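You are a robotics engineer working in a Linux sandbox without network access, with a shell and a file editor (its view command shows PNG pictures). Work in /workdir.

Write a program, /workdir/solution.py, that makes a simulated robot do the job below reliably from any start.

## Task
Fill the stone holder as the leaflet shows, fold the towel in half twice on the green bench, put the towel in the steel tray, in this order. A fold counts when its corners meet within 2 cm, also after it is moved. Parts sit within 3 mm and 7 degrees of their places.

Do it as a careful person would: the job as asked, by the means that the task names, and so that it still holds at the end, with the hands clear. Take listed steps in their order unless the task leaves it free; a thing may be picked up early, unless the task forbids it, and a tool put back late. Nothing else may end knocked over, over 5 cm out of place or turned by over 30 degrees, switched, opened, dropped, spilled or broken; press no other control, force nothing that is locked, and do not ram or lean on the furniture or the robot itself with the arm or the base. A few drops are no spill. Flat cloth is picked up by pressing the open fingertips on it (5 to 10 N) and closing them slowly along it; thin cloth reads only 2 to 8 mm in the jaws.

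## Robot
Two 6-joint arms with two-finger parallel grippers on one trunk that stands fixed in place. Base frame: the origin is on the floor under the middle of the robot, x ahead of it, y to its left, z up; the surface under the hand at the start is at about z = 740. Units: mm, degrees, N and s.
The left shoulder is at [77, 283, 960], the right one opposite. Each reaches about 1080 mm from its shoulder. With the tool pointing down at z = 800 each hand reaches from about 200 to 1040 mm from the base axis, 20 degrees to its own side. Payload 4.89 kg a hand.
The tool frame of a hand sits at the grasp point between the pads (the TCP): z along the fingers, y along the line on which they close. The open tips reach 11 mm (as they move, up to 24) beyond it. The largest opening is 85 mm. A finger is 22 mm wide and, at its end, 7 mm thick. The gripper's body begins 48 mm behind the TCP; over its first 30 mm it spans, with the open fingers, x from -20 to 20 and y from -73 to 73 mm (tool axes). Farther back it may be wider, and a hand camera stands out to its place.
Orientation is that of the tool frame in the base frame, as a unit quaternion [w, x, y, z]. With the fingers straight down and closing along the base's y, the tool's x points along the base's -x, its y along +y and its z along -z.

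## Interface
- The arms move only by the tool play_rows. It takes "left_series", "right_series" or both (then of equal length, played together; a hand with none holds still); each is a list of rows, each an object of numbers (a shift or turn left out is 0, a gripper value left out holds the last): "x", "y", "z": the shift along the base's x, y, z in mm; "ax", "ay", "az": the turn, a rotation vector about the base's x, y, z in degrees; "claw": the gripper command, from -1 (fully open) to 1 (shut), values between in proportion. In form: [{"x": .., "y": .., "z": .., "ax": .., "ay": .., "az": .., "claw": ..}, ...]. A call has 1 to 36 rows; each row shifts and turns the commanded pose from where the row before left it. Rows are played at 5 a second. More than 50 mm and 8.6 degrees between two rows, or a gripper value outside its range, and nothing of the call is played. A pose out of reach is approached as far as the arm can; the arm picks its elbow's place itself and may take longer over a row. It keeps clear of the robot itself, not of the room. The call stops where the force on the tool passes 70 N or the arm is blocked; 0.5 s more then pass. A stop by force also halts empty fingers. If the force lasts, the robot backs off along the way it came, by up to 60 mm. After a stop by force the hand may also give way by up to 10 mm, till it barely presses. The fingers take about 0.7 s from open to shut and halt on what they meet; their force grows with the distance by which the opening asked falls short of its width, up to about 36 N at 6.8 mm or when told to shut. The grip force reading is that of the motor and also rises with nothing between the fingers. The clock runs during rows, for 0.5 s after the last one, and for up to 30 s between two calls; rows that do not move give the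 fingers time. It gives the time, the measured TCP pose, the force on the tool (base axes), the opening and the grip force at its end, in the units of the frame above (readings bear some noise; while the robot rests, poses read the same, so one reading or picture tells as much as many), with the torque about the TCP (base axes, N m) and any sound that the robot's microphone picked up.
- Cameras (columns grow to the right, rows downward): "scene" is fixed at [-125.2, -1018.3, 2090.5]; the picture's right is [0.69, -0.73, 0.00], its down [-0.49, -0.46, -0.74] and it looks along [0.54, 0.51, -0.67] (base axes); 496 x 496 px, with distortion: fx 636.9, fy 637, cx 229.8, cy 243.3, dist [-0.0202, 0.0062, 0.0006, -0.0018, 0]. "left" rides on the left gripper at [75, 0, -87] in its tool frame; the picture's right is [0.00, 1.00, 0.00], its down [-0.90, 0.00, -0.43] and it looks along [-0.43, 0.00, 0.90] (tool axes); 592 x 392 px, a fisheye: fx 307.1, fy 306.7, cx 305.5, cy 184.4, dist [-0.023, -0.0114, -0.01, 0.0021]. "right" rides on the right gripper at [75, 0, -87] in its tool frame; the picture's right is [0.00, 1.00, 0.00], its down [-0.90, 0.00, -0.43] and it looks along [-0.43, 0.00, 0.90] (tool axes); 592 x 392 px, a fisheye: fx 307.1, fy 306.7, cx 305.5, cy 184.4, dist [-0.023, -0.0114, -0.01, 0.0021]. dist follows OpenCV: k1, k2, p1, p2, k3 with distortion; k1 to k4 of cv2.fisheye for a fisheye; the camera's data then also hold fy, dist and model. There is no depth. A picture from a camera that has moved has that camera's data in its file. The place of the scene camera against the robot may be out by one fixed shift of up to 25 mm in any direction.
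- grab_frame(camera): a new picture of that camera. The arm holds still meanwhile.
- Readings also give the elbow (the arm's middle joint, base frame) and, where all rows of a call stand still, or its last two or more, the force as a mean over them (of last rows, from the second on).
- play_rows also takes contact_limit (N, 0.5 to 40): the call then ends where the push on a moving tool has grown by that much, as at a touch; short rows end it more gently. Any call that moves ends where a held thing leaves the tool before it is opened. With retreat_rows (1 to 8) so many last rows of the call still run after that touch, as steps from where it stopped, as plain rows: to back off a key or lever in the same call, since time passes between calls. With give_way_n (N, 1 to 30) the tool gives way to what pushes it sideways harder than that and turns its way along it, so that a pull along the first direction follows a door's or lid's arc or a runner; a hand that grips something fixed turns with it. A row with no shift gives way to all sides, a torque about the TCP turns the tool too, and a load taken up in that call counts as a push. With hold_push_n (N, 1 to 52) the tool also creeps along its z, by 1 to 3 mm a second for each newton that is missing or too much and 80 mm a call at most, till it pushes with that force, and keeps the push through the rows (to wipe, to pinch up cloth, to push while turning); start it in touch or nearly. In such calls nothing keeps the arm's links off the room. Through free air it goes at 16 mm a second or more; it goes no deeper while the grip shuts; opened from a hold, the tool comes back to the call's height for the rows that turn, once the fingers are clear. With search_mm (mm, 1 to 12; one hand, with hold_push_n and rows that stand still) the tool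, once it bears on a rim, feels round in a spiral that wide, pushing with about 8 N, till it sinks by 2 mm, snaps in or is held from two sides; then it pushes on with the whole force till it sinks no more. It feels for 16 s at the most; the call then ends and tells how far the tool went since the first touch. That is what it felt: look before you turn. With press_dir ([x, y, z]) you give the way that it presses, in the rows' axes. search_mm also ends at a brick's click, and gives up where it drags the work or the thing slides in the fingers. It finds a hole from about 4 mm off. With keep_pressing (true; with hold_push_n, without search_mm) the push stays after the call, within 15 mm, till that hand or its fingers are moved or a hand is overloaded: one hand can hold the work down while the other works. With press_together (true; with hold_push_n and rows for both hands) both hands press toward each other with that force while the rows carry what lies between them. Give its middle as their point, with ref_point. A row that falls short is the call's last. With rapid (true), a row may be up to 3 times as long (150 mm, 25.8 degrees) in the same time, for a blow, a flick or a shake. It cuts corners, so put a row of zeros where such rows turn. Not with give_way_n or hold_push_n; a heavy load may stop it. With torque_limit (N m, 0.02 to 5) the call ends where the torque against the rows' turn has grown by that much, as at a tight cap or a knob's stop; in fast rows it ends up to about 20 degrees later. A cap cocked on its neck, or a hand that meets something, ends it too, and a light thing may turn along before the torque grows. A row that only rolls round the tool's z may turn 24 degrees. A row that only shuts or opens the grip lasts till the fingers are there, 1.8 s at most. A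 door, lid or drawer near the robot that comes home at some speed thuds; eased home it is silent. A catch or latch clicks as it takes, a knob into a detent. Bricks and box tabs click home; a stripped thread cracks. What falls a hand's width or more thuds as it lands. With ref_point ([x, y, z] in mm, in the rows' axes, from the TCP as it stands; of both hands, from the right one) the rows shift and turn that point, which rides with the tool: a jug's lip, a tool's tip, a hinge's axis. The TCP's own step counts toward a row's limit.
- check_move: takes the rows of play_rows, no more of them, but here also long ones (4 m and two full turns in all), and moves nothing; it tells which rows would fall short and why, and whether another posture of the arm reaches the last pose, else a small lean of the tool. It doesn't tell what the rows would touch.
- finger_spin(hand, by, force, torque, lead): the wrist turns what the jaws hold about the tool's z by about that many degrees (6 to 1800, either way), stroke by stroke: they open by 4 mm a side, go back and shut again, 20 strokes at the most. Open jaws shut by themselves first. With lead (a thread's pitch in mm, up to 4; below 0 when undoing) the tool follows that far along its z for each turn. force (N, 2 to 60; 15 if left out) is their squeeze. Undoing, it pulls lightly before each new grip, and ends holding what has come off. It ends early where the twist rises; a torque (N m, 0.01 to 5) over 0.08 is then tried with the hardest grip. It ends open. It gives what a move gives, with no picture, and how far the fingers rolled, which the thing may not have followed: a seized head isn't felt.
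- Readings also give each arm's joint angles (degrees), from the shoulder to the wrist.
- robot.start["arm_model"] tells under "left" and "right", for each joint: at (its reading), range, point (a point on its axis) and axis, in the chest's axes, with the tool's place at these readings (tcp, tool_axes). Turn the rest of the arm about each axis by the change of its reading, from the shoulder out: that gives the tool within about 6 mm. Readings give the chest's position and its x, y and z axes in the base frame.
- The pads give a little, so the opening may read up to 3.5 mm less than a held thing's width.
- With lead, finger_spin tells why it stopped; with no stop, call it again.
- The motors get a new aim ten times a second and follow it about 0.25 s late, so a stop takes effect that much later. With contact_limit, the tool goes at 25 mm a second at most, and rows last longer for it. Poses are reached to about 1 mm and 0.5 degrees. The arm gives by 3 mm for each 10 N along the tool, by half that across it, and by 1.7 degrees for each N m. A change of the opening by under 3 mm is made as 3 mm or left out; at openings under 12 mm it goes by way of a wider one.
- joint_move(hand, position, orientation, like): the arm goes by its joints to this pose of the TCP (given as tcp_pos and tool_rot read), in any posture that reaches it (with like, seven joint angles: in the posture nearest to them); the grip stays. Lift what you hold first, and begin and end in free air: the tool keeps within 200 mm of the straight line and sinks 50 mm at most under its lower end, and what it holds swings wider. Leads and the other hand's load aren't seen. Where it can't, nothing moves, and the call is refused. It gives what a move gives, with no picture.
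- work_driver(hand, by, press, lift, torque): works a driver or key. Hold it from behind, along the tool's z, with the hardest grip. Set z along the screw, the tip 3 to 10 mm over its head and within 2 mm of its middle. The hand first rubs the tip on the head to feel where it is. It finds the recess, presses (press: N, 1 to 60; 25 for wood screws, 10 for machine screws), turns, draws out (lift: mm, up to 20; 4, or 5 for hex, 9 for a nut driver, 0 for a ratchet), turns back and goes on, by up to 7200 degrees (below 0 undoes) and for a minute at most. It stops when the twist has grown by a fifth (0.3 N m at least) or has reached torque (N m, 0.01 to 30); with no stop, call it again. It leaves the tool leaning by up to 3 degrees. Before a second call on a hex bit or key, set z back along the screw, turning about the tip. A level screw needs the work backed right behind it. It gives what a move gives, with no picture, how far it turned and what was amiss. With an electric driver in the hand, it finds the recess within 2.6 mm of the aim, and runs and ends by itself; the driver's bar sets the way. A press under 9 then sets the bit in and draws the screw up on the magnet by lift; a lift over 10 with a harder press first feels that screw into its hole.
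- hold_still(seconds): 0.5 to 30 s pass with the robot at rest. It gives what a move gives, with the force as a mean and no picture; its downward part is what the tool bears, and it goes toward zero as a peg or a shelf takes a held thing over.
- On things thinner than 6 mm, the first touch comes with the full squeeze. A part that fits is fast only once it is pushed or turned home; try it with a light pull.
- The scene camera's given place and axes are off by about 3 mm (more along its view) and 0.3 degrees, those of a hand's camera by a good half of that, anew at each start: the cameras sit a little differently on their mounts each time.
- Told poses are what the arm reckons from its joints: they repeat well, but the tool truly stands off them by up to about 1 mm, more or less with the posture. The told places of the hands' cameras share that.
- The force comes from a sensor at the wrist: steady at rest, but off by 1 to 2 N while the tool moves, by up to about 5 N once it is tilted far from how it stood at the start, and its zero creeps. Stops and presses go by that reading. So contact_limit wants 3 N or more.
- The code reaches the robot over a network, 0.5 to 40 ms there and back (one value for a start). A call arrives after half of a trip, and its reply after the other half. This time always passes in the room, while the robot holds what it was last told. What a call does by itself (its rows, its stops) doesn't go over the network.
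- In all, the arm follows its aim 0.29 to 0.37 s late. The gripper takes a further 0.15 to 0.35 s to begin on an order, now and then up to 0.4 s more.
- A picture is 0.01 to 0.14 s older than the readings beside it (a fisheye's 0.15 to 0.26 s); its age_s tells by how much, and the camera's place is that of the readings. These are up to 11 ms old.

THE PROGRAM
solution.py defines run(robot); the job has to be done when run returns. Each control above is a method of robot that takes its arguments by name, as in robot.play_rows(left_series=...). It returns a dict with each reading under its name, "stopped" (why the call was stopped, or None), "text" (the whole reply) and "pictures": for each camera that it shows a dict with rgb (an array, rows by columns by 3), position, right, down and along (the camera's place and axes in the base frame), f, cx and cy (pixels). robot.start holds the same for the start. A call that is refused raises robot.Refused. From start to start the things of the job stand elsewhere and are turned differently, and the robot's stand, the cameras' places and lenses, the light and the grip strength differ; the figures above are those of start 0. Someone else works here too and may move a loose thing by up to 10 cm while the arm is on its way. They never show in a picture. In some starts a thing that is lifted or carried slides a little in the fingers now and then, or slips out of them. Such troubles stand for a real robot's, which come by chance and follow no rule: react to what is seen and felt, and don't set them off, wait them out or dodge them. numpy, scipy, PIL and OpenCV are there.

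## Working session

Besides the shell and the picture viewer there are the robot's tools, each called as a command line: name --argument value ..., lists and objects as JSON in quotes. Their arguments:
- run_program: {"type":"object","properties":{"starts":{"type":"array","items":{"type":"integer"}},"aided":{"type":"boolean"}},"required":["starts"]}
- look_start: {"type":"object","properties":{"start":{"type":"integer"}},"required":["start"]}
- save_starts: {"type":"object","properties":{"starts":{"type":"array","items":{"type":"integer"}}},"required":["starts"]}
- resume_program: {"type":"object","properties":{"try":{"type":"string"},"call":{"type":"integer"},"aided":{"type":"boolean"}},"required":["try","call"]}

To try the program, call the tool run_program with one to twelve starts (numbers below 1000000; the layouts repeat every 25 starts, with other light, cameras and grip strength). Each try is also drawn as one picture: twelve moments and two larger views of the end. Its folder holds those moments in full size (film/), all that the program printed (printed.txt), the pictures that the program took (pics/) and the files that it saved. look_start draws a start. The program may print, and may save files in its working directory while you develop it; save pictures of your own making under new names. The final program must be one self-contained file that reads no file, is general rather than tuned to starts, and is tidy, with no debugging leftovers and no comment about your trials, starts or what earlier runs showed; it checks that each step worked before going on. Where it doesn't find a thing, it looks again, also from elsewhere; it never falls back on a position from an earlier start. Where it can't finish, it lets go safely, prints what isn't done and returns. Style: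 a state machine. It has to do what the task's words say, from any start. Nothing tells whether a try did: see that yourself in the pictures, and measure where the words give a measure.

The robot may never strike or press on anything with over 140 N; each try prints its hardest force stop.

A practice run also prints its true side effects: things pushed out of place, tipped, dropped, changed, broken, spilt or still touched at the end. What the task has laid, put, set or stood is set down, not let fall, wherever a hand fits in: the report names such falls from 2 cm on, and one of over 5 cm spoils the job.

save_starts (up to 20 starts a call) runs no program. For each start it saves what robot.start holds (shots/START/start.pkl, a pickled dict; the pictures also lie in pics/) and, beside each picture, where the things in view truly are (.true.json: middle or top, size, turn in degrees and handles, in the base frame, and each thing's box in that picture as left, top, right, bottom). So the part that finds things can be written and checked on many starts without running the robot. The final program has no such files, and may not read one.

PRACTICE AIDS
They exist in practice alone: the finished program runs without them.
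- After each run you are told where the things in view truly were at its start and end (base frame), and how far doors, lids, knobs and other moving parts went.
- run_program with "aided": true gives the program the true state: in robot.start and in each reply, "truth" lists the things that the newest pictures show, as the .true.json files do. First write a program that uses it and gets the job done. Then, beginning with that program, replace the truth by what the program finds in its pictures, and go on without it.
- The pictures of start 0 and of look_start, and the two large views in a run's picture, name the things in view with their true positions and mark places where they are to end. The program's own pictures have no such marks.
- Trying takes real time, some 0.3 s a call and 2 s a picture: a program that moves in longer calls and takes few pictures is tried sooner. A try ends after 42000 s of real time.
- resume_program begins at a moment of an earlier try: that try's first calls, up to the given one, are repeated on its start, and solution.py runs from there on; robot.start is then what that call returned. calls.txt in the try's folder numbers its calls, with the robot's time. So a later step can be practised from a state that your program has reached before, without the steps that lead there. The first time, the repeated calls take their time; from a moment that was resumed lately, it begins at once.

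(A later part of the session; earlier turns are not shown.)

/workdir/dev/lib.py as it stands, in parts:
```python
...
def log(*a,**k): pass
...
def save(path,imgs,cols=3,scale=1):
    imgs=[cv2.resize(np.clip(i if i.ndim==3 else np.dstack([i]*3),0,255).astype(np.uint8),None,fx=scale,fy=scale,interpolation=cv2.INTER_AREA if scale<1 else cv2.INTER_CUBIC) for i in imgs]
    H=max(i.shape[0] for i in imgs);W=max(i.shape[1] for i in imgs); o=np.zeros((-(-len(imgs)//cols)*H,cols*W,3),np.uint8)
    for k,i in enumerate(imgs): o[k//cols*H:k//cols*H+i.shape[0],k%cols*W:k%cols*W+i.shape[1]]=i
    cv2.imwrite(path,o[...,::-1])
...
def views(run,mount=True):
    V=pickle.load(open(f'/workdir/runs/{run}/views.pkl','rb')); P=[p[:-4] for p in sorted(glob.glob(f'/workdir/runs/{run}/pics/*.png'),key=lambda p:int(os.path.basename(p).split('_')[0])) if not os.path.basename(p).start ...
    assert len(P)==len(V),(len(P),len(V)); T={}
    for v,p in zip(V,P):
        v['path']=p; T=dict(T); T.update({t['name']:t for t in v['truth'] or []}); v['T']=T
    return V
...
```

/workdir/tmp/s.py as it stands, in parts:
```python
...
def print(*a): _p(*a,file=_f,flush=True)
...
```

run_program --starts '[406,405,407,409,416,419,420,422,426,428,429,433]'

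```text
start 406: the program ran to its end; ended at 1084 s after 658 calls; force stops 0; side effects: sk oil on the floor; picture: runs/047_start406/film.png
truly, at the start (base frame, mm): coarse water stone middle [720.0, -101.0, 765.0], turned -85.0 degrees; medium water stone middle [722.0, -172.0, 765.0], turned -106.0 degrees; fine water stone middle [773.0, -241.0, 765.0], turned -79.0 degrees; leather strop middle [753.0, -305.0, 763.0], turned -100.0 degrees; long slip stone middle [829.0, -379.0, 762.0], turned 56.0 degrees; short slip stone middle [682.0, -367.0, 762.0], turned -128.0 degrees; rubbing stone middle [699.0, 555.0, 767.0], turned 157.0 degrees; polishing bar middle [706.0, 342.0, 770.0], turned 109.0 degrees; honing oil flask middle [745.0, 397.0, 790.0], turned 76.0 degrees; towel middle [855.0, 130.0, 742.0], its own corners [[678.0, 286.0, 741.0], [678.0, -26.0, 741.0], [1033.0, -25.0, 741.0], [1033.0, 286.0, 742.0]], 96% lying open; green bench top [985.0, 130.0, 740.0], turned -90.0 degrees; cloth tray top [934.0, 474.0, 744.0], turned -68.0 degrees
truly, at the end (base frame, mm): coarse water stone middle [945.0, -103.0, 773.0], turned -90.0 degrees; medium water stone middle [946.0, -151.0, 773.0], turned -90.0 degrees; fine water stone middle [946.0, -195.0, 773.0], turned -90.0 degrees; leather strop middle [946.0, -237.0, 771.0], turned -90.0 degrees; long slip stone middle [983.0, -275.0, 770.0], turned 90.0 degrees; short slip stone middle [896.0, -277.0, 770.0], turned -90.0 degrees; rubbing stone middle [888.0, -319.0, 775.0], turned -90.0 degrees; polishing bar middle [943.0, -320.0, 778.0], turned 90.0 degrees; towel middle [855.0, 130.0, 742.0], its own corners [[678.0, 286.0, 741.0], [678.0, -26.0, 741.0], [1033.0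, -25.0, 741.0], [1033.0, 286.0, 742.0]], 96% lying open; green bench top [985.0, 130.0, 740.0], turned -90.0 degrees; cloth tray top [934.0, 474.0, 744.0], turned -68.0 degrees; wax tin middle [830.0, -750.0, 752.0], turned -90.0 degrees
insert: the rubbing stone did not go into its pocket
approach: the rubbing stone is not where it was
carry: the honing oil flask slipped or met something
seek_part: the honing oil flask is not in sight
seek_part: the honing oil flask is not in sight
seek_part: the honing oil flask is not in sight
seek_part: the honing oil flask is not in sight
seek_part: the honing oil flask is not in sight
seek_part: the honing oil flask is not in sight
seek_part: the honing oil flask is not in sight
seek_part: the honing oil flask is not in sight
Not done: the honing oil flask into the holder, the towel's first fold, the towel's second fold, the towel into the tray

start 405: the program ran to its end; ended at 839 s after 520 calls; force stops 0; side effects: none; picture: runs/047_start405/film.png
truly, at the start (base frame, mm): coarse water stone middle [751.0, -142.0, 765.0], turned -93.0 degrees; medium water stone middle [756.0, -87.0, 765.0], turned 90.0 degrees; fine water stone middle [673.0, -278.0, 765.0], turned -169.0 degrees; leather strop middle [827.0, -266.0, 763.0], turned 5.0 degrees; long slip stone middle [656.0, -399.0, 762.0], turned -157.0 degrees; short slip stone middle [739.0, -393.0, 762.0], turned -66.0 degrees; rubbing stone middle [681.0, 459.0, 767.0], turned -150.0 degrees; polishing bar middle [739.0, 307.0, 770.0], turned -139.0 degrees; honing oil flask middle [734.0, 518.0, 790.0], turned 74.0 degrees; towel middle [855.0, 130.0, 742.0], its own corners [[678.0, 286.0, 741.0], [678.0, -26.0, 741.0], [1033.0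, -25.0, 741.0], [1033.0, 286.0, 742.0]], 96% lying open; green bench top [985.0, 130.0, 740.0], turned -90.0 degrees; cloth tray top [916.0, 451.0, 744.0], turned -82.0 degrees; steel tray middle [916.0, 451.0, 751.0], turned -82.0 degrees
truly, at the end (base frame, mm): coarse water stone middle [946.0, -103.0, 773.0], turned -90.0 degrees; medium water stone middle [946.0, -150.0, 773.0], turned 90.0 degrees; fine water stone middle [946.0, -194.0, 773.0], turned -90.0 degrees; leather strop middle [946.0, -236.0, 771.0], turned 90.0 degrees; long slip stone middle [983.0, -277.0, 770.0], turned -90.0 degrees; short slip stone middle [896.0, -277.0, 770.0], turned -90.0 degrees; rubbing stone middle [888.0, -321.0, 775.0], turned -89.0 degrees; polishing bar middle [942.0, -321.0, 778.0], turned -90.0 degrees; honing oil flask middle [1001.0, -320.0, 798.0], turned 77.0 degrees; towel middle [920.0, 462.0, 748.0], its own corners [[851.0, 374.0, 750.0], [845.0, 376.0, 745.0], [842.0, 376.0, 747.0], [845.0, 374.0, 748.0]], 25% lying open; green bench top [985.0, 130.0, 740.0], turned -90.0 degrees; cloth tray top [916.0, 451.0, 744.0], turned -82.0 degrees; wax tin middle [830.0, -750.0, 752.0], turned -90.0 degrees
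grip: the coarse water stone is not where it was
Done: the holder is full, and the folded towel lies in the tray.

start 407: the program ran to its end; ended at 797 s after 514 calls; force stops 0; side effects: none; picture: runs/047_start407/film.png
truly, at the start (base frame, mm): coarse water stone middle [749.0, -143.0, 765.0], turned 132.0 degrees; medium water stone middle [677.0, -258.0, 765.0], turned 85.0 degrees; fine water stone middle [687.0, -397.0, 765.0], turned -70.0 degrees; leather strop middle [712.0, -327.0, 763.0], turned -93.0 degrees; long slip stone middle [722.0, -475.0, 762.0], turned 77.0 degrees; short slip stone middle [884.0, -447.0, 762.0], turned -60.0 degrees; rubbing stone middle [619.0, 397.0, 767.0], turned -64.0 degrees; polishing bar middle [621.0, 481.0, 770.0], turned 83.0 degrees; honing oil flask middle [617.0, 270.0, 790.0], turned -173.0 degrees; towel middle [833.0, 109.0, 742.0], its own corners [[652.0, 260.0, 741.0], [661.0, -52.0, 741.0], [1015.0, -41.0, 741.0], [1006.0, 270.0, 742.0]], 96% lying open; green bench top [935.0, 80.0, 740.0], turned -90.0 degrees; cloth tray top [813.0, 446.0, 744.0], turned -117.0 degrees; steel tray middle [813.0, 446.0, 751.0], turned -117.0 degrees
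truly, at the end (base frame, mm): coarse water stone middle [895.0, -153.0, 773.0], turned 90.0 degrees; medium water stone middle [896.0, -201.0, 773.0], turned 90.0 degrees; fine water stone middle [896.0, -245.0, 773.0], turned -90.0 degrees; leather strop middle [896.0, -287.0, 771.0], turned -90.0 degrees; long slip stone middle [933.0, -327.0, 770.0], turned 90.0 degrees; honing oil flask middle [951.0, -370.0, 798.0], turned -171.0 degrees; towel middle [810.0, 442.0, 748.0], its own corners [[838.0, 326.0, 749.0], [836.0, 336.0, 745.0], [835.0, 334.0, 746.0], [837.0, 325.0, 747.0]], 27% lying open; green bench top [935.0, 80.0, 740.0], turned -90.0 degrees; cloth tray top [813.0, 446.0, 744.0], turned -117.0 degrees; steel tray middle [813.0, 446.0, 751.0], turned -117.0 degrees; wax tin middle [780.0, -800.0, 752.0], turned -90.0 degrees
Done: the holder is full, and the folded towel lies in the tray.

start 409: the program ran to its end; ended at 797 s after 507 calls; force stops 0; side effects: none; picture: runs/047_start409/film.png
truly, at the start (base frame, mm): coarse water stone middle [713.0, -118.0, 765.0], turned -87.0 degrees; medium water stone middle [694.0, -272.0, 765.0], turned -89.0 degrees; fine water stone middle [794.0, -235.0, 765.0], turned -2.0 degrees; leather strop middle [675.0, -326.0, 763.0], turned -99.0 degrees; long slip stone middle [802.0, -458.0, 762.0], turned 29.0 degrees; short slip stone middle [656.0, -405.0, 762.0], turned -129.0 degrees; rubbing stone middle [692.0, 378.0, 767.0], turned 66.0 degrees; polishing bar middle [641.0, 459.0, 770.0], turned -93.0 degrees; honing oil flask middle [732.0, 298.0, 790.0], turned 45.0 degrees; towel middle [789.0, 69.0, 742.0], its own corners [[590.0, 194.0, 741.0], [637.0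, -111.0, 742.0], [989.0, -57.0, 741.0], [940.0, 251.0, 742.0]], 96% lying open; green bench top [935.0, 80.0, 740.0], turned -90.0 degrees; cloth tray top [921.0, 396.0, 744.0], turned -108.0 degrees; stone holder leaflet middle [1114.0, -262.0, 873.0], turned -91.0 degrees
truly, at the end (base frame, mm): coarse water stone middle [895.0, -151.0, 773.0], turned -90.0 degrees; medium water stone middle [895.0, -199.0, 773.0], turned -90.0 degrees; fine water stone middle [896.0, -243.0, 773.0], turned -90.0 degrees; leather strop middle [896.0, -285.0, 771.0], turned -90.0 degrees; long slip stone middle [933.0, -326.0, 770.0], turned 90.0 degrees; polishing bar middle [893.0, -369.0, 778.0], turned -90.0 degrees; honing oil flask middle [951.0, -369.0, 798.0], turned 13.0 degrees; towel middle [922.0, 397.0, 748.0], its own corners [[824.0, 346.0, 750.0], [816.0, 349.0, 745.0], [814.0, 350.0, 747.0], [819.0, 347.0, 748.0]], 26% lying open; green bench top [935.0, 80.0, 740.0], turned -90.0 degrees; cloth tray top [921.0, 396.0, 744.0], turned -108.0 degrees; wax tin middle [780.0, -800.0, 752.0], turned -90.0 degrees
Done: the holder is full, and the folded towel lies in the tray.

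start 416: the program ran to its end; ended at 1056 s after 697 calls; force stops 0; side effects: none; picture: runs/047_start416/film.png
truly, at the start (base frame, mm): coarse water stone middle [759.0, -146.0, 765.0], turned 92.0 degrees; medium water stone middle [728.0, -222.0, 765.0], turned -67.0 degrees; fine water stone middle [719.0, -299.0, 765.0], turned -88.0 degrees; leather strop middle [735.0, -437.0, 763.0], turned -118.0 degrees; long slip stone middle [727.0, -528.0, 762.0], turned 83.0 degrees; short slip stone middle [861.0, -508.0, 762.0], turned -167.0 degrees; rubbing stone middle [696.0, 264.0, 767.0], turned 115.0 degrees; polishing bar middle [683.0, 368.0, 770.0], turned -63.0 degrees; honing oil flask middle [711.0, 443.0, 790.0], turned -139.0 degrees; towel middle [830.0, 59.0, 742.0], its own corners [[652.0, 215.0, 741.0], [654.0, -97.0, 741.0], [1009.0, -95.0, 741.0], [1007.0, 216.0, 742.0]], 96% lying open; green bench top [985.0, 30.0, 740.0], turned -90.0 degrees; cloth tray top [907.0, 396.0, 744.0], turned -84.0 degrees
truly, at the end (base frame, mm): coarse water stone middle [946.0, -202.0, 773.0], turned 90.0 degrees; medium water stone middle [946.0, -250.0, 773.0], turned -90.0 degrees; fine water stone middle [946.0, -293.0, 773.0], turned -90.0 degrees; leather strop middle [946.0, -335.0, 771.0], turned -90.0 degrees; long slip stone middle [983.0, -375.0, 770.0], turned 90.0 degrees; short slip stone middle [895.0, -375.0, 770.0], turned -90.0 degrees; rubbing stone middle [888.0, -419.0, 775.0], turned 90.0 degrees; polishing bar middle [944.0, -419.0, 778.0], turned 90.0 degrees; honing oil flask middle [1002.0, -419.0, 798.0], turned -138.0 degrees; towel middle [914.0, 406.0, 748.0], its own corners [[838.0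, 316.0, 749.0], [839.0, 327.0, 745.0], [836.0, 326.0, 746.0], [835.0, 316.0, 747.0]], 26% lying open; green bench top [985.0, 30.0, 740.0], turned -90.0 degrees; cloth tray top [907.0, 396.0, 744.0], turned -84.0 degrees
insert: the coarse water stone met the pocket's rim
approach: the coarse water stone is not where it was
carry: the leather strop slipped or met something
carry: the polishing bar slipped or met something
Done: the holder is full, and the folded towel lies in the tray.

start 419: the program ran to its end; ended at 759 s after 475 calls; force stops 0; side effects: none; picture: runs/047_start419/film.png
truly, at the start (base frame, mm): coarse water stone middle [693.0, -316.0, 765.0], turned -64.0 degrees; medium water stone middle [695.0, -214.0, 765.0], turned 75.0 degrees; fine water stone middle [671.0, -456.0, 765.0], turned 83.0 degrees; leather strop middle [753.0, -556.0, 763.0], turned 79.0 degrees; long slip stone middle [778.0, -441.0, 762.0], turned 166.0 degrees; short slip stone middle [663.0, -394.0, 762.0], turned -89.0 degrees; rubbing stone middle [733.0, 379.0, 767.0], turned -62.0 degrees; polishing bar middle [698.0, 191.0, 770.0], turned -166.0 degrees; honing oil flask middle [634.0, 433.0, 790.0], turned 171.0 degrees; towel middle [805.0, -20.0, 742.0], its own corners [[628.0, 136.0, 741.0], [628.0, -176.0, 741.0], [983.0, -174.0, 741.0], [983.0, 136.0, 742.0]], 96% lying open; green bench top [935.0, -20.0, 740.0], turned -90.0 degrees; cloth tray top [928.0, 306.0, 744.0], turned -63.0 degrees
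truly, at the end (base frame, mm): coarse water stone middle [895.0, -251.0, 773.0], turned -90.0 degrees; medium water stone middle [896.0, -299.0, 773.0], turned 90.0 degrees; fine water stone middle [895.0, -344.0, 773.0], turned 90.0 degrees; leather strop middle [896.0, -385.0, 771.0], turned 90.0 degrees; long slip stone middle [933.0, -425.0, 770.0], turned 90.0 degrees; short slip stone middle [845.0, -426.0, 770.0], turned -90.0 degrees; rubbing stone middle [837.0, -470.0, 775.0], turned -90.0 degrees; polishing bar middle [893.0, -470.0, 778.0], turned 90.0 degrees; honing oil flask middle [952.0, -469.0, 798.0], turned 168.0 degrees; towel middle [920.0, 314.0, 748.0], its own corners [[876.0, 212.0, 750.0], [872.0, 210.0, 745.0], [870.0, 209.0, 747.0], [872.0, 208.0, 748.0]], 26% lying open; green bench top [935.0, -20.0, 740.0], turned -90.0 degrees; cloth tray top [928.0, 306.0, 744.0], turned -63.0 degrees
Done: the holder is full, and the folded towel lies in the tray.

start 420: the program ran to its end; ended at 887 s after 552 calls; force stops 0; side effects: none; picture: runs/047_start420/film.png
truly, at the start (base frame, mm): coarse water stone middle [691.0, -235.0, 765.0], turned -87.0 degrees; medium water stone middle [673.0, -317.0, 765.0], turned -88.0 degrees; fine water stone middle [789.0, -334.0, 765.0], turned 179.0 degrees; leather strop middle [720.0, -467.0, 763.0], turned -152.0 degrees; long slip stone middle [742.0, -169.0, 762.0], turned 105.0 degrees; short slip stone middle [624.0, -447.0, 762.0], turned 56.0 degrees; rubbing stone middle [732.0, 283.0, 767.0], turned 19.0 degrees; polishing bar middle [664.0, 235.0, 770.0], turned -94.0 degrees; honing oil flask middle [653.0, 499.0, 790.0], turned -92.0 degrees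; towel middle [796.0, 53.0, 742.0], its own corners [[615.0, 205.0, 741.0], [623.0, -107.0, 741.0], [978.0, -97.0, 741.0], [970.0, 213.0, 742.0]], 96% lying open; green bench top [935.0, 30.0, 740.0], turned -90.0 degrees; cloth tray top [896.0, 381.0, 744.0], turned -89.0 degrees; stone holder leaflet middle [1101.0, -236.0, 873.0], turned -90.0 degrees
truly, at the end (base frame, mm): coarse water stone middle [895.0, -202.0, 773.0], turned -90.0 degrees; medium water stone middle [896.0, -249.0, 773.0], turned -90.0 degrees; fine water stone middle [896.0, -293.0, 773.0], turned 90.0 degrees; leather strop middle [896.0, -335.0, 771.0], turned -90.0 degrees; long slip stone middle [933.0, -375.0, 770.0], turned -90.0 degrees; short slip stone middle [844.0, -376.0, 770.0], turned 89.0 degrees; rubbing stone middle [838.0, -419.0, 775.0], turned -90.0 degrees; polishing bar middle [894.0, -419.0, 778.0], turned -90.0 degrees; honing oil flask middle [952.0, -419.0, 798.0], turned -80.0 degrees; towel middle [888.0, 390.0, 748.0], its own corners [[803.0, 318.0, 750.0], [798.0, 319.0, 745.0], [795.0, 319.0, 747.0], [797.0, 319.0, 748.0]], 26% lying open; green bench top [935.0, 30.0, 740.0], turned -90.0 degrees; cloth tray top [896.0, 381.0, 744.0], turned -89.0 degrees
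approach: the rubbing stone is not where it was
Done: the holder is full, and the folded towel lies in the tray.

start 422: the program ran to its end; ended at 812 s after 524 calls; force stops 0; side effects: none; picture: runs/047_start422/film.png
truly, at the start (base frame, mm): coarse water stone middle [731.0, -271.0, 765.0], turned 77.0 degrees; medium water stone middle [692.0, -343.0, 765.0], turned -88.0 degrees; fine water stone middle [700.0, -387.0, 765.0], turned -90.0 degrees; leather strop middle [690.0, -559.0, 763.0], turned 102.0 degrees; long slip stone middle [694.0, -438.0, 762.0], turned -59.0 degrees; short slip stone middle [647.0, -486.0, 762.0], turned -90.0 degrees; rubbing stone middle [663.0, 213.0, 767.0], turned -56.0 degrees; polishing bar middle [634.0, 296.0, 770.0], turned 36.0 degrees; honing oil flask middle [590.0, 476.0, 790.0], turned -98.0 degrees; towel middle [805.0, -20.0, 742.0], its own corners [[628.0, 136.0, 741.0], [628.0, -176.0, 741.0], [983.0, -175.0, 741.0], [983.0, 136.0, 742.0]], 96% lying open; green bench top [935.0, -20.0, 740.0], turned -90.0 degrees; cloth tray top [843.0, 287.0, 744.0], turned -95.0 degrees
truly, at the end (base frame, mm): coarse water stone middle [895.0, -252.0, 773.0], turned 90.0 degrees; medium water stone middle [896.0, -300.0, 773.0], turned -90.0 degrees; fine water stone middle [896.0, -344.0, 773.0], turned -90.0 degrees; leather strop middle [896.0, -386.0, 771.0], turned 90.0 degrees; long slip stone middle [933.0, -426.0, 770.0], turned -90.0 degrees; short slip stone middle [845.0, -426.0, 770.0], turned -90.0 degrees; rubbing stone middle [836.0, -470.0, 775.0], turned -90.0 degrees; polishing bar middle [894.0, -471.0, 778.0], turned -90.0 degrees; honing oil flask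 middle [950.0, -471.0, 798.0], turned -94.0 degrees; towel middle [842.0, 291.0, 748.0], its own corners [[756.0, 217.0, 750.0], [754.0, 218.0, 745.0], [752.0, 218.0, 747.0], [751.0, 218.0, 748.0]], 25% lying open; green bench top [935.0, -20.0, 740.0], turned -90.0 degrees; cloth tray top [843.0, 287.0, 744.0], turned -95.0 degrees
Done: the holder is full, and the folded towel lies in the tray.

start 426: the program ran to its end; ended at 768 s after 475 calls; force stops 0; side effects: none; picture: runs/047_start426/film.png
truly, at the start (base frame, mm): coarse water stone middle [699.0, -141.0, 765.0], turned 71.0 degrees; medium water stone middle [661.0, -208.0, 765.0], turned -88.0 degrees; fine water stone middle [740.0, -306.0, 765.0], turned 17.0 degrees; leather strop middle [617.0, -401.0, 763.0], turned 17.0 degrees; long slip stone middle [680.0, -445.0, 762.0], turned -5.0 degrees; short slip stone middle [845.0, -464.0, 762.0], turned 24.0 degrees; rubbing stone middle [778.0, 635.0, 767.0], turned 69.0 degrees; polishing bar middle [684.0, 283.0, 770.0], turned -54.0 degrees; honing oil flask middle [613.0, 435.0, 790.0], turned 148.0 degrees; towel middle [805.0, 80.0, 742.0], its own corners [[628.0, 236.0, 741.0], [628.0, -76.0, 741.0], [983.0, -75.0, 741.0], [983.0, 236.0, 742.0]], 96% lying open; green bench top [935.0, 80.0, 740.0], turned -90.0 degrees; cloth tray top [902.0, 448.0, 744.0], turned -78.0 degrees; steel tray middle [902.0, 448.0, 751.0], turned -78.0 degrees
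truly, at the end (base frame, mm): coarse water stone middle [895.0, -152.0, 773.0], turned 89.0 degrees; medium water stone middle [896.0, -200.0, 773.0], turned -90.0 degrees; fine water stone middle [896.0, -244.0, 773.0], turned 90.0 degrees; leather strop middle [896.0, -285.0, 771.0], turned 90.0 degrees; long slip stone middle [933.0, -326.0, 770.0], turned -90.0 degrees; short slip stone middle [846.0, -326.0, 770.0], turned 90.0 degrees; rubbing stone middle [836.0, -369.0, 775.0], turned 90.0 degrees; polishing bar middle [892.0, -369.0, 778.0], turned -90.0 degrees; honing oil flask middle [951.0, -369.0, 798.0], turned 132.0 degrees; towel middle [900.0, 457.0, 748.0], its own corners [[841.0, 365.0, 750.0], [827.0, 366.0, 746.0], [826.0, 365.0, 748.0], [832.0, 363.0, 748.0]], 26% lying open; green bench top [935.0, 80.0, 740.0], turned -90.0 degrees; cloth tray top [902.0, 448.0, 744.0], turned -78.0 degrees; wax tin middle [780.0, -800.0, 752.0], turned -90.0 degrees
Done: the holder is full, and the folded towel lies in the tray.

start 428: the program ran to its end; ended at 817 s after 521 calls; force stops 0; side effects: none; picture: runs/047_start428/film.png
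truly, at the start (base frame, mm): coarse water stone middle [711.0, -235.0, 765.0], turned -86.0 degrees; medium water stone middle [721.0, -298.0, 765.0], turned -88.0 degrees; fine water stone middle [722.0, -398.0, 765.0], turned -108.0 degrees; leather strop middle [604.0, -446.0, 763.0], turned -12.0 degrees; long slip stone middle [659.0, -162.0, 762.0], turned 61.0 degrees; short slip stone middle [664.0, -475.0, 762.0], turned 8.0 degrees; rubbing stone middle [624.0, 239.0, 767.0], turned -179.0 degrees; polishing bar middle [672.0, 301.0, 770.0], turned 42.0 degrees; honing oil flask middle [695.0, 488.0, 790.0], turned 5.0 degrees; towel middle [805.0, 30.0, 742.0], its own corners [[628.0, 186.0, 741.0], [628.0, -126.0, 741.0], [983.0, -125.0, 741.0], [983.0, 186.0, 742.0]], 96% lying open; green bench top [935.0, 30.0, 740.0], turned -90.0 degrees; cloth tray top [913.0, 381.0, 744.0], turned -69.0 degrees; steel tray middle [913.0, 381.0, 751.0], turned -69.0 degrees
truly, at the end (base frame, mm): coarse water stone middle [895.0, -202.0, 773.0], turned -90.0 degrees; medium water stone middle [896.0, -250.0, 773.0], turned -90.0 degrees; fine water stone middle [896.0, -293.0, 773.0], turned -90.0 degrees; leather strop middle [896.0, -336.0, 771.0], turned -90.0 degrees; long slip stone middle [933.0, -377.0, 770.0], turned 90.0 degrees; towel middle [906.0, 391.0, 748.0], its own corners [[847.0, 300.0, 750.0], [845.0, 292.0, 745.0], [843.0, 292.0, 747.0], [842.0, 295.0, 748.0]], 26% lying open; green bench top [935.0, 30.0, 740.0], turned -90.0 degrees; cloth tray top [913.0, 381.0, 744.0], turned -69.0 degrees
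grip: the fingers met something beside the coarse water stone
insert: the coarse water stone did not go into its pocket
Done: the holder is full, and the folded towel lies in the tray.

start 429: the program ran to its end; ended at 797 s after 508 calls; force stops 0; side effects: none; picture: runs/047_start429/film.png
truly, at the start (base frame, mm): coarse water stone middle [689.0, -250.0, 765.0], turned 57.0 degrees; medium water stone middle [698.0, -341.0, 765.0], turned -84.0 degrees; fine water stone middle [772.0, -561.0, 765.0], turned 95.0 degrees; leather strop middle [708.0, -472.0, 763.0], turned -89.0 degrees; long slip stone middle [650.0, -526.0, 762.0], turned -127.0 degrees; short slip stone middle [716.0, -391.0, 762.0], turned -97.0 degrees; rubbing stone middle [607.0, 386.0, 767.0], turned -120.0 degrees; polishing bar middle [724.0, 458.0, 770.0], turned -51.0 degrees; honing oil flask middle [733.0, 316.0, 790.0], turned 17.0 degrees; towel middle [805.0, -20.0, 742.0], its own corners [[628.0, 136.0, 741.0], [628.0, -176.0, 741.0], [983.0, -174.0, 741.0], [983.0, 136.0, 742.0]], 96% lying open; green bench top [935.0, -20.0, 740.0], turned -90.0 degrees; cloth tray top [911.0, 319.0, 744.0], turned -77.0 degrees
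truly, at the end (base frame, mm): coarse water stone middle [895.0, -251.0, 773.0], turned 90.0 degrees; medium water stone middle [895.0, -299.0, 773.0], turned -90.0 degrees; fine water stone middle [896.0, -343.0, 773.0], turned 90.0 degrees; leather strop middle [896.0, -386.0, 771.0], turned -90.0 degrees; long slip stone middle [933.0, -426.0, 770.0], turned -90.0 degrees; short slip stone middle [846.0, -426.0, 770.0], turned -90.0 degrees; rubbing stone middle [838.0, -470.0, 775.0], turned -90.0 degrees; polishing bar middle [893.0, -470.0, 778.0], turned -89.0 degrees; honing oil flask middle [952.0, -469.0, 798.0], turned 5.0 degrees; towel middle [907.0, 329.0, 748.0], its own corners [[836.0, 245.0, 753.0], [833.0, 241.0, 745.0], [831.0, 241.0, 747.0], [829.0, 243.0, 748.0]], 25% lying open; green bench top [935.0, -20.0, 740.0], turned -90.0 degrees; cloth tray top [911.0, 319.0, 744.0], turned -77.0 degrees
Done: the holder is full, and the folded towel lies in the tray.

start 433: the program ran to its end; ended at 1065 s after 680 calls; force stops 0; side effects: none; picture: runs/047_start433/film.png
truly, at the start (base frame, mm): coarse water stone middle [702.0, -232.0, 765.0], turned -106.0 degrees; medium water stone middle [682.0, -317.0, 765.0], turned -94.0 degrees; fine water stone middle [714.0, -371.0, 765.0], turned -85.0 degrees; leather strop middle [706.0, -433.0, 763.0], turned -74.0 degrees; long slip stone middle [681.0, -506.0, 762.0], turned 110.0 degrees; short slip stone middle [790.0, -531.0, 762.0], turned 48.0 degrees; rubbing stone middle [667.0, 399.0, 767.0], turned 97.0 degrees; polishing bar middle [675.0, 282.0, 770.0], turned 49.0 degrees; honing oil flask middle [685.0, 495.0, 790.0], turned -154.0 degrees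; towel middle [805.0, -20.0, 742.0], its own corners [[628.0, 136.0, 741.0], [628.0, -176.0, 741.0], [983.0, -175.0, 741.0], [983.0, 136.0, 742.0]], 96% lying open; green bench top [935.0, -20.0, 740.0], turned -90.0 degrees; cloth tray top [877.0, 324.0, 744.0], turned -103.0 degrees; steel tray middle [877.0, 324.0, 751.0], turned -103.0 degrees
truly, at the end (base frame, mm): coarse water stone middle [895.0, -252.0, 773.0], turned -90.0 degrees; medium water stone middle [896.0, -300.0, 773.0], turned -90.0 degrees; fine water stone middle [896.0, -344.0, 773.0], turned -90.0 degrees; leather strop middle [896.0, -386.0, 771.0], turned -90.0 degrees; long slip stone middle [933.0, -426.0, 770.0], turned 90.0 degrees; short slip stone middle [844.0, -427.0, 770.0], turned 90.0 degrees; rubbing stone middle [837.0, -471.0, 775.0], turned 89.0 degrees; polishing bar middle [892.0, -470.0, 778.0], turned 90.0 degrees; honing oil flask middle [952.0, -470.0, 798.0], turned -168.0 degrees; towel middle [881.0, 321.0, 748.0], its own corners [[788.0, 255.0, 750.0], [788.0, 256.0, 745.0], [786.0, 257.0, 746.0], [782.0, 256.0, 748.0]], 26% lying open; green bench top [935.0, -20.0, 740.0], turned -90.0 degrees; cloth tray top [877.0, 324.0, 744.0], turned -103.0 degrees
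insert: the coarse water stone did not go into its pocket
carry: the fine water stone slipped or met something
carry: the polishing bar slipped or met something
carry: the polishing bar slipped or met something
insert: the polishing bar did not go into its pocket
approach: the polishing bar is not where it was
Done: the holder is full, and the folded towel lies in the tray.
```

```bash
cd /workdir
grep -n "STATE plan_grasp orange" -A34 runs/047_start406/log.txt | cut -c1-200 | grep -v "^[0-9]*-seat\|search" | head -50
```

```text
475:STATE plan_grasp orange
476-plan [left 50 [-0 0 1]] [[755.54 -98.6 790] [0 0 1]]
477-STATE approach orange
478-play right:[[539.7 -559.8 1029.6] 37.2 [0.2 -0.4 -0.6]] 12    577.1
479-play left:[[743.7 397.1 909.1] 50 [0.3 -0.3 -0.6]] 9    580.5
480-VIEW 65 left approach orange
481-confirm 0.83 [0.28 0.19 0.18] [-0.01 0.01 -0.46] last [-0.08 0 0.15] None
482-STATE grip orange
483-play left:[[743.7 397.1 809.6] 50 [0.2 -0.2 -0.2]] 3 contact_limit:6   587.8
484-VIEW 66 left grip orange
485-confirm 0.82 [0.14 -0.01 -0.71] [-0.14 -0.19 -2.39] last [-0.56 -0.02 -0.55] None
486-play left:[[744.1 396.8 809.3] 33.5 [0 -0.4 -0.4]] 3    591.3
487-grip 33.5 [0.28 0 -0.86]
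488-STATE carry orange
489-play left:[[755.9 -99.3 821.9] 33.5 [0.3 0.1 -0.8]] 31    599.4
490-VIEW 67 left carry orange
491-hold 0.8 0.47 None
492-STATE set_down orange
493-play left:[[756.2 -99.3 809.4] 33.5 [0.8 -0.2 0]] 13 contact_limit:5 stopped in row 10 (left hand): the force on the tool changed by as much as was asked; the   603.5
494-play left:[[756.2 -99.3 809.4] 49.6 [0.4 -0.4 -0.2]] 3    605.4
495-play left:[[756.1 -99.4 909.1] 49.6 [0.3 -0.3 -0.6]] 4    606.9
496-STATE next_part orange
497:STATE plan_grasp orange
498-plan [right 50 [0 0 1]] None
499-STATE approach orange
500-play left:[[539.4 558.9 1030.1] 49.6 [0.5 -0.2 -0.6]] 18    611.2
501-play right:[[754.3 -97.5 909.3] 50 [0 0 -0.4]] 12    614.3
502-VIEW 68 right approach orange
503-confirm 0.86 [0.86 -2.01 -0.26] [-0.38 -0.08 -3.35] last [-0.07 -0.01 0.14] None
504-STATE grip orange
505-play right:[[755.4 -99.4 809.2] 50 [0.3 0 0.4]] 3 contact_limit:6   620.7
506-VIEW 69 right grip orange
507-confirm 0.82 [-0.28 0.19 -1.11] [-0.23 -0.52 -4.3] last [-0.18 0.1 0.08] None
508-play right:[[755.4 -99.4 809.2] 33.2 [0.3 0.3 0.2]] 3    624.2
509-grip 33.2 [0.15 0 -0.93]
510-STATE carry orange
511-play right:[[788.7 -174.5 822.6] 0 [-0.3 0 -0.1]] 26  stopped in row 7 (right hand): the held thing left the tool; the commanded pose is now the  627.2
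512-SETBACK the honing oil flask slipped or met something
513-STATE recover orange
514-play right:[[788.7 -174.5 822.4] 50 [-0.1 -0.1 0.1]] 3    629.1
515-play right:[[788.7 -174.6 922.7] 50 [-0.2 0.3 -0.2]] 4    630.6
516-STATE seek_part orange
517-play right:[[719.2 -264.3 988.8] 84.8 [-0.1 -0.4 -0.4]] 3    631.9
518-VIEW 70 right seek_part orange
519-play right:[[718.9 -84 989.3] 84.8 [0 0.3 -0.3]] 6    634.8
520-VIEW 71 right seek_part orange
521-play right:[[818.7 -174.4 989.8] 85.2 [-0.2 0 -0.1]] 3    637.2
522-VIEW 72 right seek_part orange
```

```bash
cd /workdir; for r in runs/04[567]_* runs/03[37]_*; do grep -H -B2 "slipped or met" $r/log.txt | grep "play" | cut -c6-150 | sed 's/.log.txt-play//; s/(.* hand): //' | cut -c1-130; done; for r in runs/04[567]_* runs/03[37]_*; do grep -H "slipped or met" $r/log.txt | cut -c6-70; done
```

```text
046_start406 right:[[778.7 -99.2 842.5] 26 [-3.7 -0.4 0.6]] 16  stopped in row 9 the force on the tool passed its limi
046_start406 right:[[812.9 -100.9 832.6] 0 [0 0.3 0.5]] 13  stopped in row 6 the held thing left the tool; the command
046_start413 left:[[652.4 155.8 841.5] 22.4 [0.1 0.4 -0.4]] 36  stopped in row 22 the held thing left the tool; the com
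046_start418 right:[[694.9 -397.7 802.7] 24.1 [-1.1 -0.9 -0.9]] 36    345.4
046_start418 right:[[760.2 -469.3 816.5] 0 [-1 -1.4 -0.6]] 13  stopped in row 9 the held thing left the tool; the comm
046_start421 right:[[672.4 -147.8 815.2] 30 [-1.1 -2.1 2.5]] 31    524.9
047_start406 right:[[788.7 -174.5 822.6] 0 [-0.3 0 -0.1]] 26  stopped in row 7 the held thing left the tool; the comma
047_start416 right:[[847.5 -379.1 832.2] 0 [-0.8 -0.2 0]] 16  stopped in row 10 the held thing left the tool; the comm
047_start416 right:[[850.9 -362.7 858.3] 0 [-0.9 0.8 0.3]] 25  stopped in row 17 the held thing left the tool; the com
047_start433 right:[[772.3 -355.8 832.6] 0 [-0.3 -0.4 0.7]] 13  stopped in row 7 the held thing left the tool; the com
047_start433 right:[[850.4 -423.4 860.5] 0 [-0.1 0.5 0.9]] 23  stopped in row 18 the held thing left the tool; the com
047_start433 right:[[764.8 -410.7 807] 0 [0.3 0.7 1.1]] 30  stopped in row 6 the held thing left the tool; the command
033_start160 right:[[831.1 -369.6 831.7] 0 [-0.9 -0.6 0.6]] 20  stopped in row 20 the held thing left the tool; the co
033_start160 right:[[782.5 -246.9 854.1] 18.8 [-0.4 -0.1 -0.2]] 25  stopped in row 10 the held thing left the tool; th
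033_start9 right:[[783.7 -239.1 838.3] 0 [-0.2 0.7 1]] 16  stopped in row 5 the held thing left the tool; the commande
033_start9 right:[[779.7 -239 842] 0 [-0.4 0 0.7]] 16  stopped in row 5 the held thing left the tool; the commanded po
037_start266 right:[[777.1 -412.1 831.8] 0 [0.1 0.2 -0.2]] 16  stopped in row 6 the held thing left the tool; the comm
046_start406/log.txt:SETBACK the coarse water stone slipped or me
046_start406/log.txt:SETBACK the coarse water stone slipped or me
046_start413/log.txt:SETBACK the honing oil flask slipped or met 
046_start418/log.txt:SETBACK the rubbing stone slipped or met som
046_start421/log.txt:SETBACK the honing oil flask slipped or met 
047_start406/log.txt:SETBACK the honing oil flask slipped or met 
047_start416/log.txt:SETBACK the leather strop slipped or met som
047_start416/log.txt:SETBACK the polishing bar slipped or met som
047_start433/log.txt:SETBACK the fine water stone slipped or met 
047_start433/log.txt:SETBACK the polishing bar slipped or met som
047_start433/log.txt:SETBACK the polishing bar slipped or met som
033_start160/log.txt:SETBACK the rubbing stone slipped or met som
033_start160/log.txt:SETBACK the honing oil flask slipped or met 
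033_start9/log.txt:SETBACK the fine water stone slipped or met so
033_start9/log.txt:SETBACK the fine water stone slipped or met so
037_start266/log.txt:SETBACK the leather strop slipped or met som
```

```bash
cd /workdir; export OMP_NUM_THREADS=1; python3 - <<'E'
exec(open('dev/lib.py').read())
V=views('047_start406')
save('tmp/s.png',[cv2.imread(V[k]['path']+'.png')[...,::-1] for k in (69,70,71,72,73,74)],3,0.7)
for run in ('046_start413','046_start421','033_start160'):
    print(run,[l[:110] for l in open(f'runs/{run}/log.txt') if l.startswith('noted orange')])
E
grep -n "STATE seek_part orange" -A60 runs/047_start406/log.txt | grep "play" | head -8 | cut -c1-100
```

```text
046_start413 ['noted orange [[644.85 496.26 790] [0 -0 1] 96.07]\n', 'noted orange [[650.38 119.58 757] [0 1 0] -2.76]\n']
046_start421 ['noted orange [[671.4 352.62 790] [-0 -0 1] 166.96]\n', 'noted orange [[660.63 -127.87 790] [0 -0 1] 53.25]\n']
033_start160 ['noted orange [[744.09 386.71 789.59] [-0 -0 1] 123.37]\n', 'noted orange [[775.43 -244.28 789.64] [0.01 -0 1] 34.97]\n']
517-play right:[[719.2 -264.3 988.8] 84.8 [-0.1 -0.4 -0.4]] 3    631.9
519-play right:[[718.9 -84 989.3] 84.8 [0 0.3 -0.3]] 6    634.8
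521-play right:[[818.7 -174.4 989.8] 85.2 [-0.2 0 -0.1]] 3    637.2
534-play right:[[639.5 -180.6 1029.3] 84.8 [-0.4 0 -0.1]] 6    648.7
536-play right:[[639.8 -440.2 1029.6] 84.8 [0 0.3 -0.2]] 6    651.6
538-play right:[[826.9 -439.8 1029.1] 85.2 [0 -0.1 -0.2]] 6    654.6
540-play right:[[826.7 -179.7 1029.3] 84.8 [0.1 -0.1 -0.2]] 6    657.5
542-play right:[[538.4 -560.4 1030.3] 84.8 [-0.1 -0.1 -0.2]] 12    661.7
```

View /workdir/tmp/s.png

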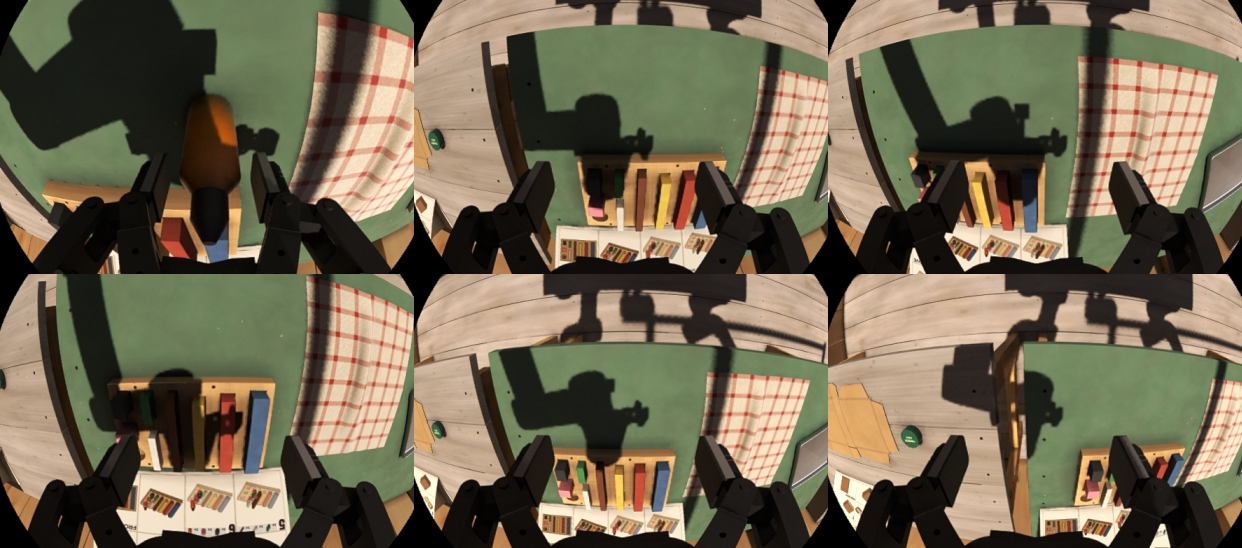

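```bash
cd /workdir; show(){ grep -n -B"$3" -A"$4" -m1 "SETBACK.*$2" runs/$1/log.txt | grep -v "VIEW\|STATE\|neighbour" | sed 's/^[0-9]*-//; s/play right://; s/stopped in row \([0-9]*\).*the  */STOP\1 /' | cut -c1-120; echo; }; show 047_start406 "did not go" 14 12; show 047_start416 "rim" 36 12; show 047_start428 "did not go" 20 3;  show 047_start433 "did not go" 18 3
```

```text
hold 0.17 28.1 None
[[882.3 -320.4 831.3] 24 [0.5 0.6 14.6]] 1    418
[[883.7 -320.3 830.6] 24 [3.9 0.6 22.8]] 1    419.9
[[883.5 -320.3 826.9] 24 [7.1 1.1 26.7]] 1    421.8
[[882.6 -320.3 825.7] 24 [7.5 0.4 27.8]] 1    423.7
[[882.1 -320.3 821.1] 24 [0.6 0.2 -0.9]] 9 contact_limit:7 STOP4 425
[[882.7 -320.5 817.9] 24 [1.1 3.4 7.3]] 4 hold_push_n:10 search_mm:3 press_dir:[0 0 -1]   442.5
searched ool's z of: [180.0, -170.0]
the right tool went since the first touch: [0.3, 0.0, -1.3]
chest position: [-0.4, 0.2, 960.1]
chest axes: [[1.0, 0.0, 0.0002], [0.0, 1.0, -0.0002], [-0.0002, 0.0002, 1.0]]
insert -0.4 [0.1 0.12 -0.03]
358:SETBACK the rubbing stone did not go into its pocket
hold 0.29 13.35 None
[[775.8 -325.6 799.5] 24 [0 0 -0.8]] 9    446.5
hold 0.33 13.32 None
[[776.1 -325.5 789.9] 24 [0.3 0.5 0.9]] 13 contact_limit:5 STOP8 450.1
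[[776.1 -325.5 789.9] 40 [0.3 0 0.2]] 3    451.8
[[775.8 -325.2 889.3] 40 [0 0 -0.1]] 4    453.3

[[942.5 -203.1 833.9] 26 [-1.8 1.3 -1.3]] 15    100.6
hold 0.38 16 None
[[941.3 -203.6 840.7] 26 [-1.7 0 -3.4]] 1    103.2
[[941.4 -203.6 833.7] 26 [0.4 0.1 0.1]] 1    104.1
[[940.3 -202.9 832.5] 26 [0.8 -0.5 -0.5]] 1    106
[[940.3 -202.9 832.5] 26 [0.7 -0.2 -0.6]] 1    107.9
[[940.6 -202.1 831.8] 26 [-1.2 0.2 -2.4]] 1    109.8
[[940.7 -203.1 832.7] 26 [-1 0.2 -4]] 1    111.8
[[941.2 -202.9 829.6] 26 [-1.1 -0.2 -4]] 9 contact_limit:3 STOP6 113.4
[[939.9 -202.9 832.6] 26 [-1.4 1.6 -4.8]] 1    114.3
[[940.4 -203 832.9] 26 [-2.2 3 -3.7]] 1    116.3
[[941.1 -203.3 832.9] 26 [-2.5 4 -4]] 1    118.2
[[940.2 -203.1 832.9] 26 [-1.5 5.4 -3.9]] 1    120.1
[[940.7 -203.2 832.9] 26 [-2.4 4.7 -3.2]] 1    122
[[941.3 -203.6 828.6] 26 [-1 0.8 -2.3]] 8 contact_limit:3 STOP7 124
[[940.2 -203 831.3] 26 [-0.9 0.6 -4.1]] 1    124.9
[[940.4 -201.7 832.3] 26 [-0.5 -0.4 -4.6]] 1    126.8
[[940.6 -201.9 832.2] 26 [-0.7 -1 -4.2]] 1    128.8
[[940.7 -201.6 832.5] 26 [-0.9 -2.6 -5.2]] 1    130.7
[[940.7 -201.6 832.5] 26 [-0.8 -2.4 -5.4]] 1    132.6
[[940.5 -201.9 826.5] 26 [0.5 -0.1 -1.2]] 10 contact_limit:3 STOP8 134.7
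[[940.2 -203.7 831.3] 26 [-1.2 2.6 -5.6]] 1    135.6
[[940.5 -203.6 832.2] 26 [-1.8 4.1 -5.8]] 1    137.5
[[939.7 -204.5 832.4] 26 [-1.8 5.4 -5.3]] 1    139.4
[[940.9 -204.4 833.6] 26 [-3.5 4.9 -5.3]] 1    141.3
[[941 -204.6 833.6] 26 [-3.3 5.4 -3.6]] 1    143.3
[[941.3 -204.8 829.6] 26 [-2 3 -5]] 9 contact_limit:3 STOP5 144.7
[[941.2 -203.1 832.6] 26.5 [-0.7 0.2 -4.3]] 1    145.6
[[940.6 -201.3 833.3] 26 [-1.2 -2.7 -4.6]] 1    147.5
[[940.4 -201.1 833.1] 26 [-1.4 -4.2 -2.7]] 1    149.5
[[939.7 -200.7 832.4] 26 [-1.7 -4.3 -2.7]] 1    151.4
[[940.5 -200.5 832.6] 26 [-1.7 -4.6 -3.2]] 1    153.3
[[941 -200.6 826.3] 26 [-0.8 -0.4 -3.7]] 8 contact_limit:3 STOP7 155.2
126:SETBACK the coarse water stone met the pocket's rim
hold 0.27 7.08 None
[[751.5 -372.7 808.4] 26 [1.2 0.1 0.7]] 20    161.6
hold 0.5 17.98 None
[[751.2 -372.7 808.3] 26 [-0.4 0 -0.4]] 4 contact_limit:5 STOP3 164.2
[[751.2 -372.7 808.3] 41.6 [-0.2 -0.5 0.2]] 3    165.9
[[750.7 -372 907.8] 41.6 [-0.2 -0.2 -0.8]] 4    167.4

confirm 0.79 [0.23 0.19 -0.23] [-0.08 -0.12 0.04] last [0.21 0.24 0.34] None
[[645.5 -209.2 789.7] 25.9 [-1.9 -0.4 2.6]] 3    116.8
grip 25.9 [0.26 0 -0.14]
[[890.4 -201.3 831.2] 25.9 [-0.4 0.2 -4.5]] 18    122
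hold 0.8 1.54 None
[[888.7 -200.3 838.2] 25.9 [-0.1 0.3 -4.7]] 1    125.2
[[888.6 -201.6 831.2] 25.9 [-0.4 0.7 -4.6]] 1    126.8
[[887.9 -200.9 831.1] 25.9 [0 0.7 -4.7]] 1    128.7
[[888 -201 830.9] 25.9 [0.2 0.6 -4.5]] 1    130.5
[[888 -202.4 831] 25.9 [-0.4 0.6 -4.7]] 1    132.3
[[888 -201.6 831.1] 25.9 [-0.4 0.6 -4.5]] 1    134.1
[[887.8 -201.4 819.2] 25.9 [-0.2 0.5 -4.7]] 8 contact_limit:3   136.3
[[885.4 -201.4 818.8] 25.9 [-0.5 -0.6 -3.9]] 23 contact_limit:3 STOP9 138.6
lead 2.06 0 0
[[890.4 -201.3 813.7] 25.9 [-1.4 -0.6 -3.9]] 6 contact_limit:8 STOP6 140.5
[[890.3 -201.6 813.1] 25.9 [-2.1 0.2 -4.4]] 11 contact_limit:7 STOP4 141.8
insert 4.6 [0.02 -0.01 0]
136:SETBACK the coarse water stone did not go into its pocket

grip 25.9 [0.44 0 1.59]
[[890.8 -253.2 834] 25.9 [-0.8 0.8 -3.2]] 14    101.8
hold 0.69 0.31 None
[[889 -254 841.6] 25.9 [-0.5 0.1 -3.2]] 1    104.2
[[888.1 -253.5 833.1] 25.9 [0.3 0 -2.6]] 1    105.1
[[889.2 -253.3 833.1] 25.9 [0.1 0.2 -3.3]] 1    107
[[889.3 -252.5 832.7] 25.9 [-0.1 -0.1 -2.4]] 1    108.9
[[889.4 -252.5 832.5] 25.9 [-0.5 -0.3 -2.6]] 1    110.8
[[887.7 -252.6 833] 25.9 [-0.5 0.4 -3.3]] 1    112.6
[[889 -252.7 821.3] 25.9 [-0.3 -0.4 -2.7]] 8 contact_limit:3   114.9
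[[886.7 -252.9 821.4] 25.9 [-0.6 0.7 -3.7]] 23 contact_limit:3 STOP8 117.1
lead 2.68 0 0
[[891.4 -253.1 816.6] 25.9 [-0.6 0.5 -2.4]] 6 contact_limit:8 STOP6 118.9
[[891.3 -252.9 816.2] 25.9 [-1.5 0.6 -2]] 12 contact_limit:7 STOP4 120.2
insert 3.2 [0.03 -0.07 0.01]
110:SETBACK the coarse water stone did not go into its pocket
```

```bash
cd /workdir; export OMP_NUM_THREADS=1; python3 - <<'E'
import glob,re,numpy as np
H={};Ld={}
for r in sorted(glob.glob('runs/04[567]_*')):
    c=None;lead=None
    for l in open(r+'/log.txt'):
        w=l.split()
        if not w: continue
        if w[0]=='STATE': st,c=w[1],w[2]
        if w[0]=='hold' and st=='carry': H.setdefault(c,[]).append((float(w[1]),float(w[2])))
        if w[0]=='lead': lead=float(w[1])
        if w[0]=='insert' and lead is not None: Ld.setdefault(c,[]).append((lead,float(w[1]))); lead=None
for c,h in H.items():
    h=np.array(h); print(c,len(h),'lowest ratings',np.sort(h[:,0])[:6],'largest slides',np.sort(h[:,1])[-6:])
for c,h in Ld.items():
    h=np.array(sorted(h)); print(c,'inset pct',np.percentile(h[:,0],[0,10,50,90]).round(1),'top',h[-5:].tolist(),'min depth ok',np.sort(h[:,1])[:5])
exec(open('dev/lib.py').read())
ims=[]
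for run,tag in (('047_start406','carry black'),('047_start416','carry blue'),('047_start433','carry pink')):
    V=views(run); ks=[k for k,v in enumerate(V) if v['tag']==tag]; print(run,ks)
    k={'047_start406':ks[1] if len(ks)>2 else ks[0],'047_start416':ks[0],'047_start433':ks[-3]}[run]
    ims+=[cv2.imread(V[j]['path']+'.png')[60:392,130:470,::-1] for j in (k-1,k)]
save('tmp/s.png',ims[::2]+ims[1::2],3,1)
E
grep -n "hold\|SETBACK" runs/047_start433/log.txt | grep -v hold_push | tail -12 | cut -c1-80
```

```text
blue 37 lowest ratings [0.33 0.38 0.5  0.65 0.65 0.69] largest slides [ 1.83  2.08  2.19  2.92 16.   17.98]
red 29 lowest ratings [0.71 0.72 0.73 0.75 0.76 0.77] largest slides [1.   1.22 1.28 1.46 1.53 1.96]
yellow 32 lowest ratings [0.58 0.63 0.69 0.73 0.74 0.74] largest slides [1.53 1.62 1.77 2.14 2.8  8.19]
brown 31 lowest ratings [0.72 0.73 0.73 0.73 0.74 0.75] largest slides [1.32 1.42 1.58 1.68 1.98 6.03]
white 30 lowest ratings [0.59 0.64 0.64 0.64 0.73 0.73] largest slides [0.85 0.88 1.   1.26 1.38 1.96]
green 30 lowest ratings [0.58 0.63 0.65 0.65 0.68 0.68] largest slides [0.6  0.78 0.88 1.2  1.57 1.62]
black 52 lowest ratings [0.17 0.33 0.5  0.55 0.59 0.6 ] largest slides [ 1.25  1.4   4.77  6.5  13.32 28.1 ]
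pink 54 lowest ratings [0.24 0.3  0.5  0.52 0.61 0.62] largest slides [ 1.14  4.16 12.73 13.47 13.95 20.53]
orange 52 lowest ratings [0.53 0.57 0.6  0.6  0.61 0.62] largest slides [ 1.92  2.15  2.22  2.29  5.57 12.68]
blue inset pct [-0.6 -0.   0.8  1.2] top [[1.24, 20.0], [1.25, 20.2], [1.92, 20.0], [2.06, 4.6], [2.68, 3.2]] min depth ok [ 3.2  4.6 18.  19.5 19.8]
red inset pct [0.1 0.3 0.8 1.1] top [[1.09, 20.3], [1.12, 20.0], [1.12, 20.3], [1.17, 20.0], [1.22, 19.7]] min depth ok [19.6  19.7  19.7  19.7  19.79]
yellow inset pct [-1.1 -0.1  0.6  1.2] top [[1.1, 19.7], [1.15, 19.9], [1.3, 19.8], [1.34, 19.8], [1.79, 20.0]] min depth ok [17.9 19.2 19.5 19.6 19.7]
brown inset pct [-0.4  0.   0.6  1.5] top [[1.13, 19.8], [1.52, 4.5], [1.58, 19.8], [2.11, 20.1], [2.86, 20.53]] min depth ok [ 4.5 19.6 19.7 19.8 19.8]
white inset pct [-1.2  0.2  0.9  1.7] top [[1.58, 19.7], [1.69, 19.9], [1.82, 20.3], [2.36, 19.3], [2.57, 20.2]] min depth ok [19.3 19.7 19.7 19.7 19.8]
047_start406 [44, 47, 49, 56]
047_start416 [20, 22, 33]
047_start433 [61, 74, 77, 79, 86]
552:hold 0.3 0.98 None
565:SETBACK the polishing bar did not go into its pocket
569:hold 0.43 -1.75 None
573:hold 0.24 20.53 None
585:SETBACK the polishing bar is not where it was
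616:hold 0.87 0.56 None
647:hold 0.74 1.81 None
669:hold 0.73 1.83 None
683:STATE check_holder None
685:VIEW 95 right check_holder None
687:VIEW 96 right check_holder None
689:VIEW 97 right check_holder None
```

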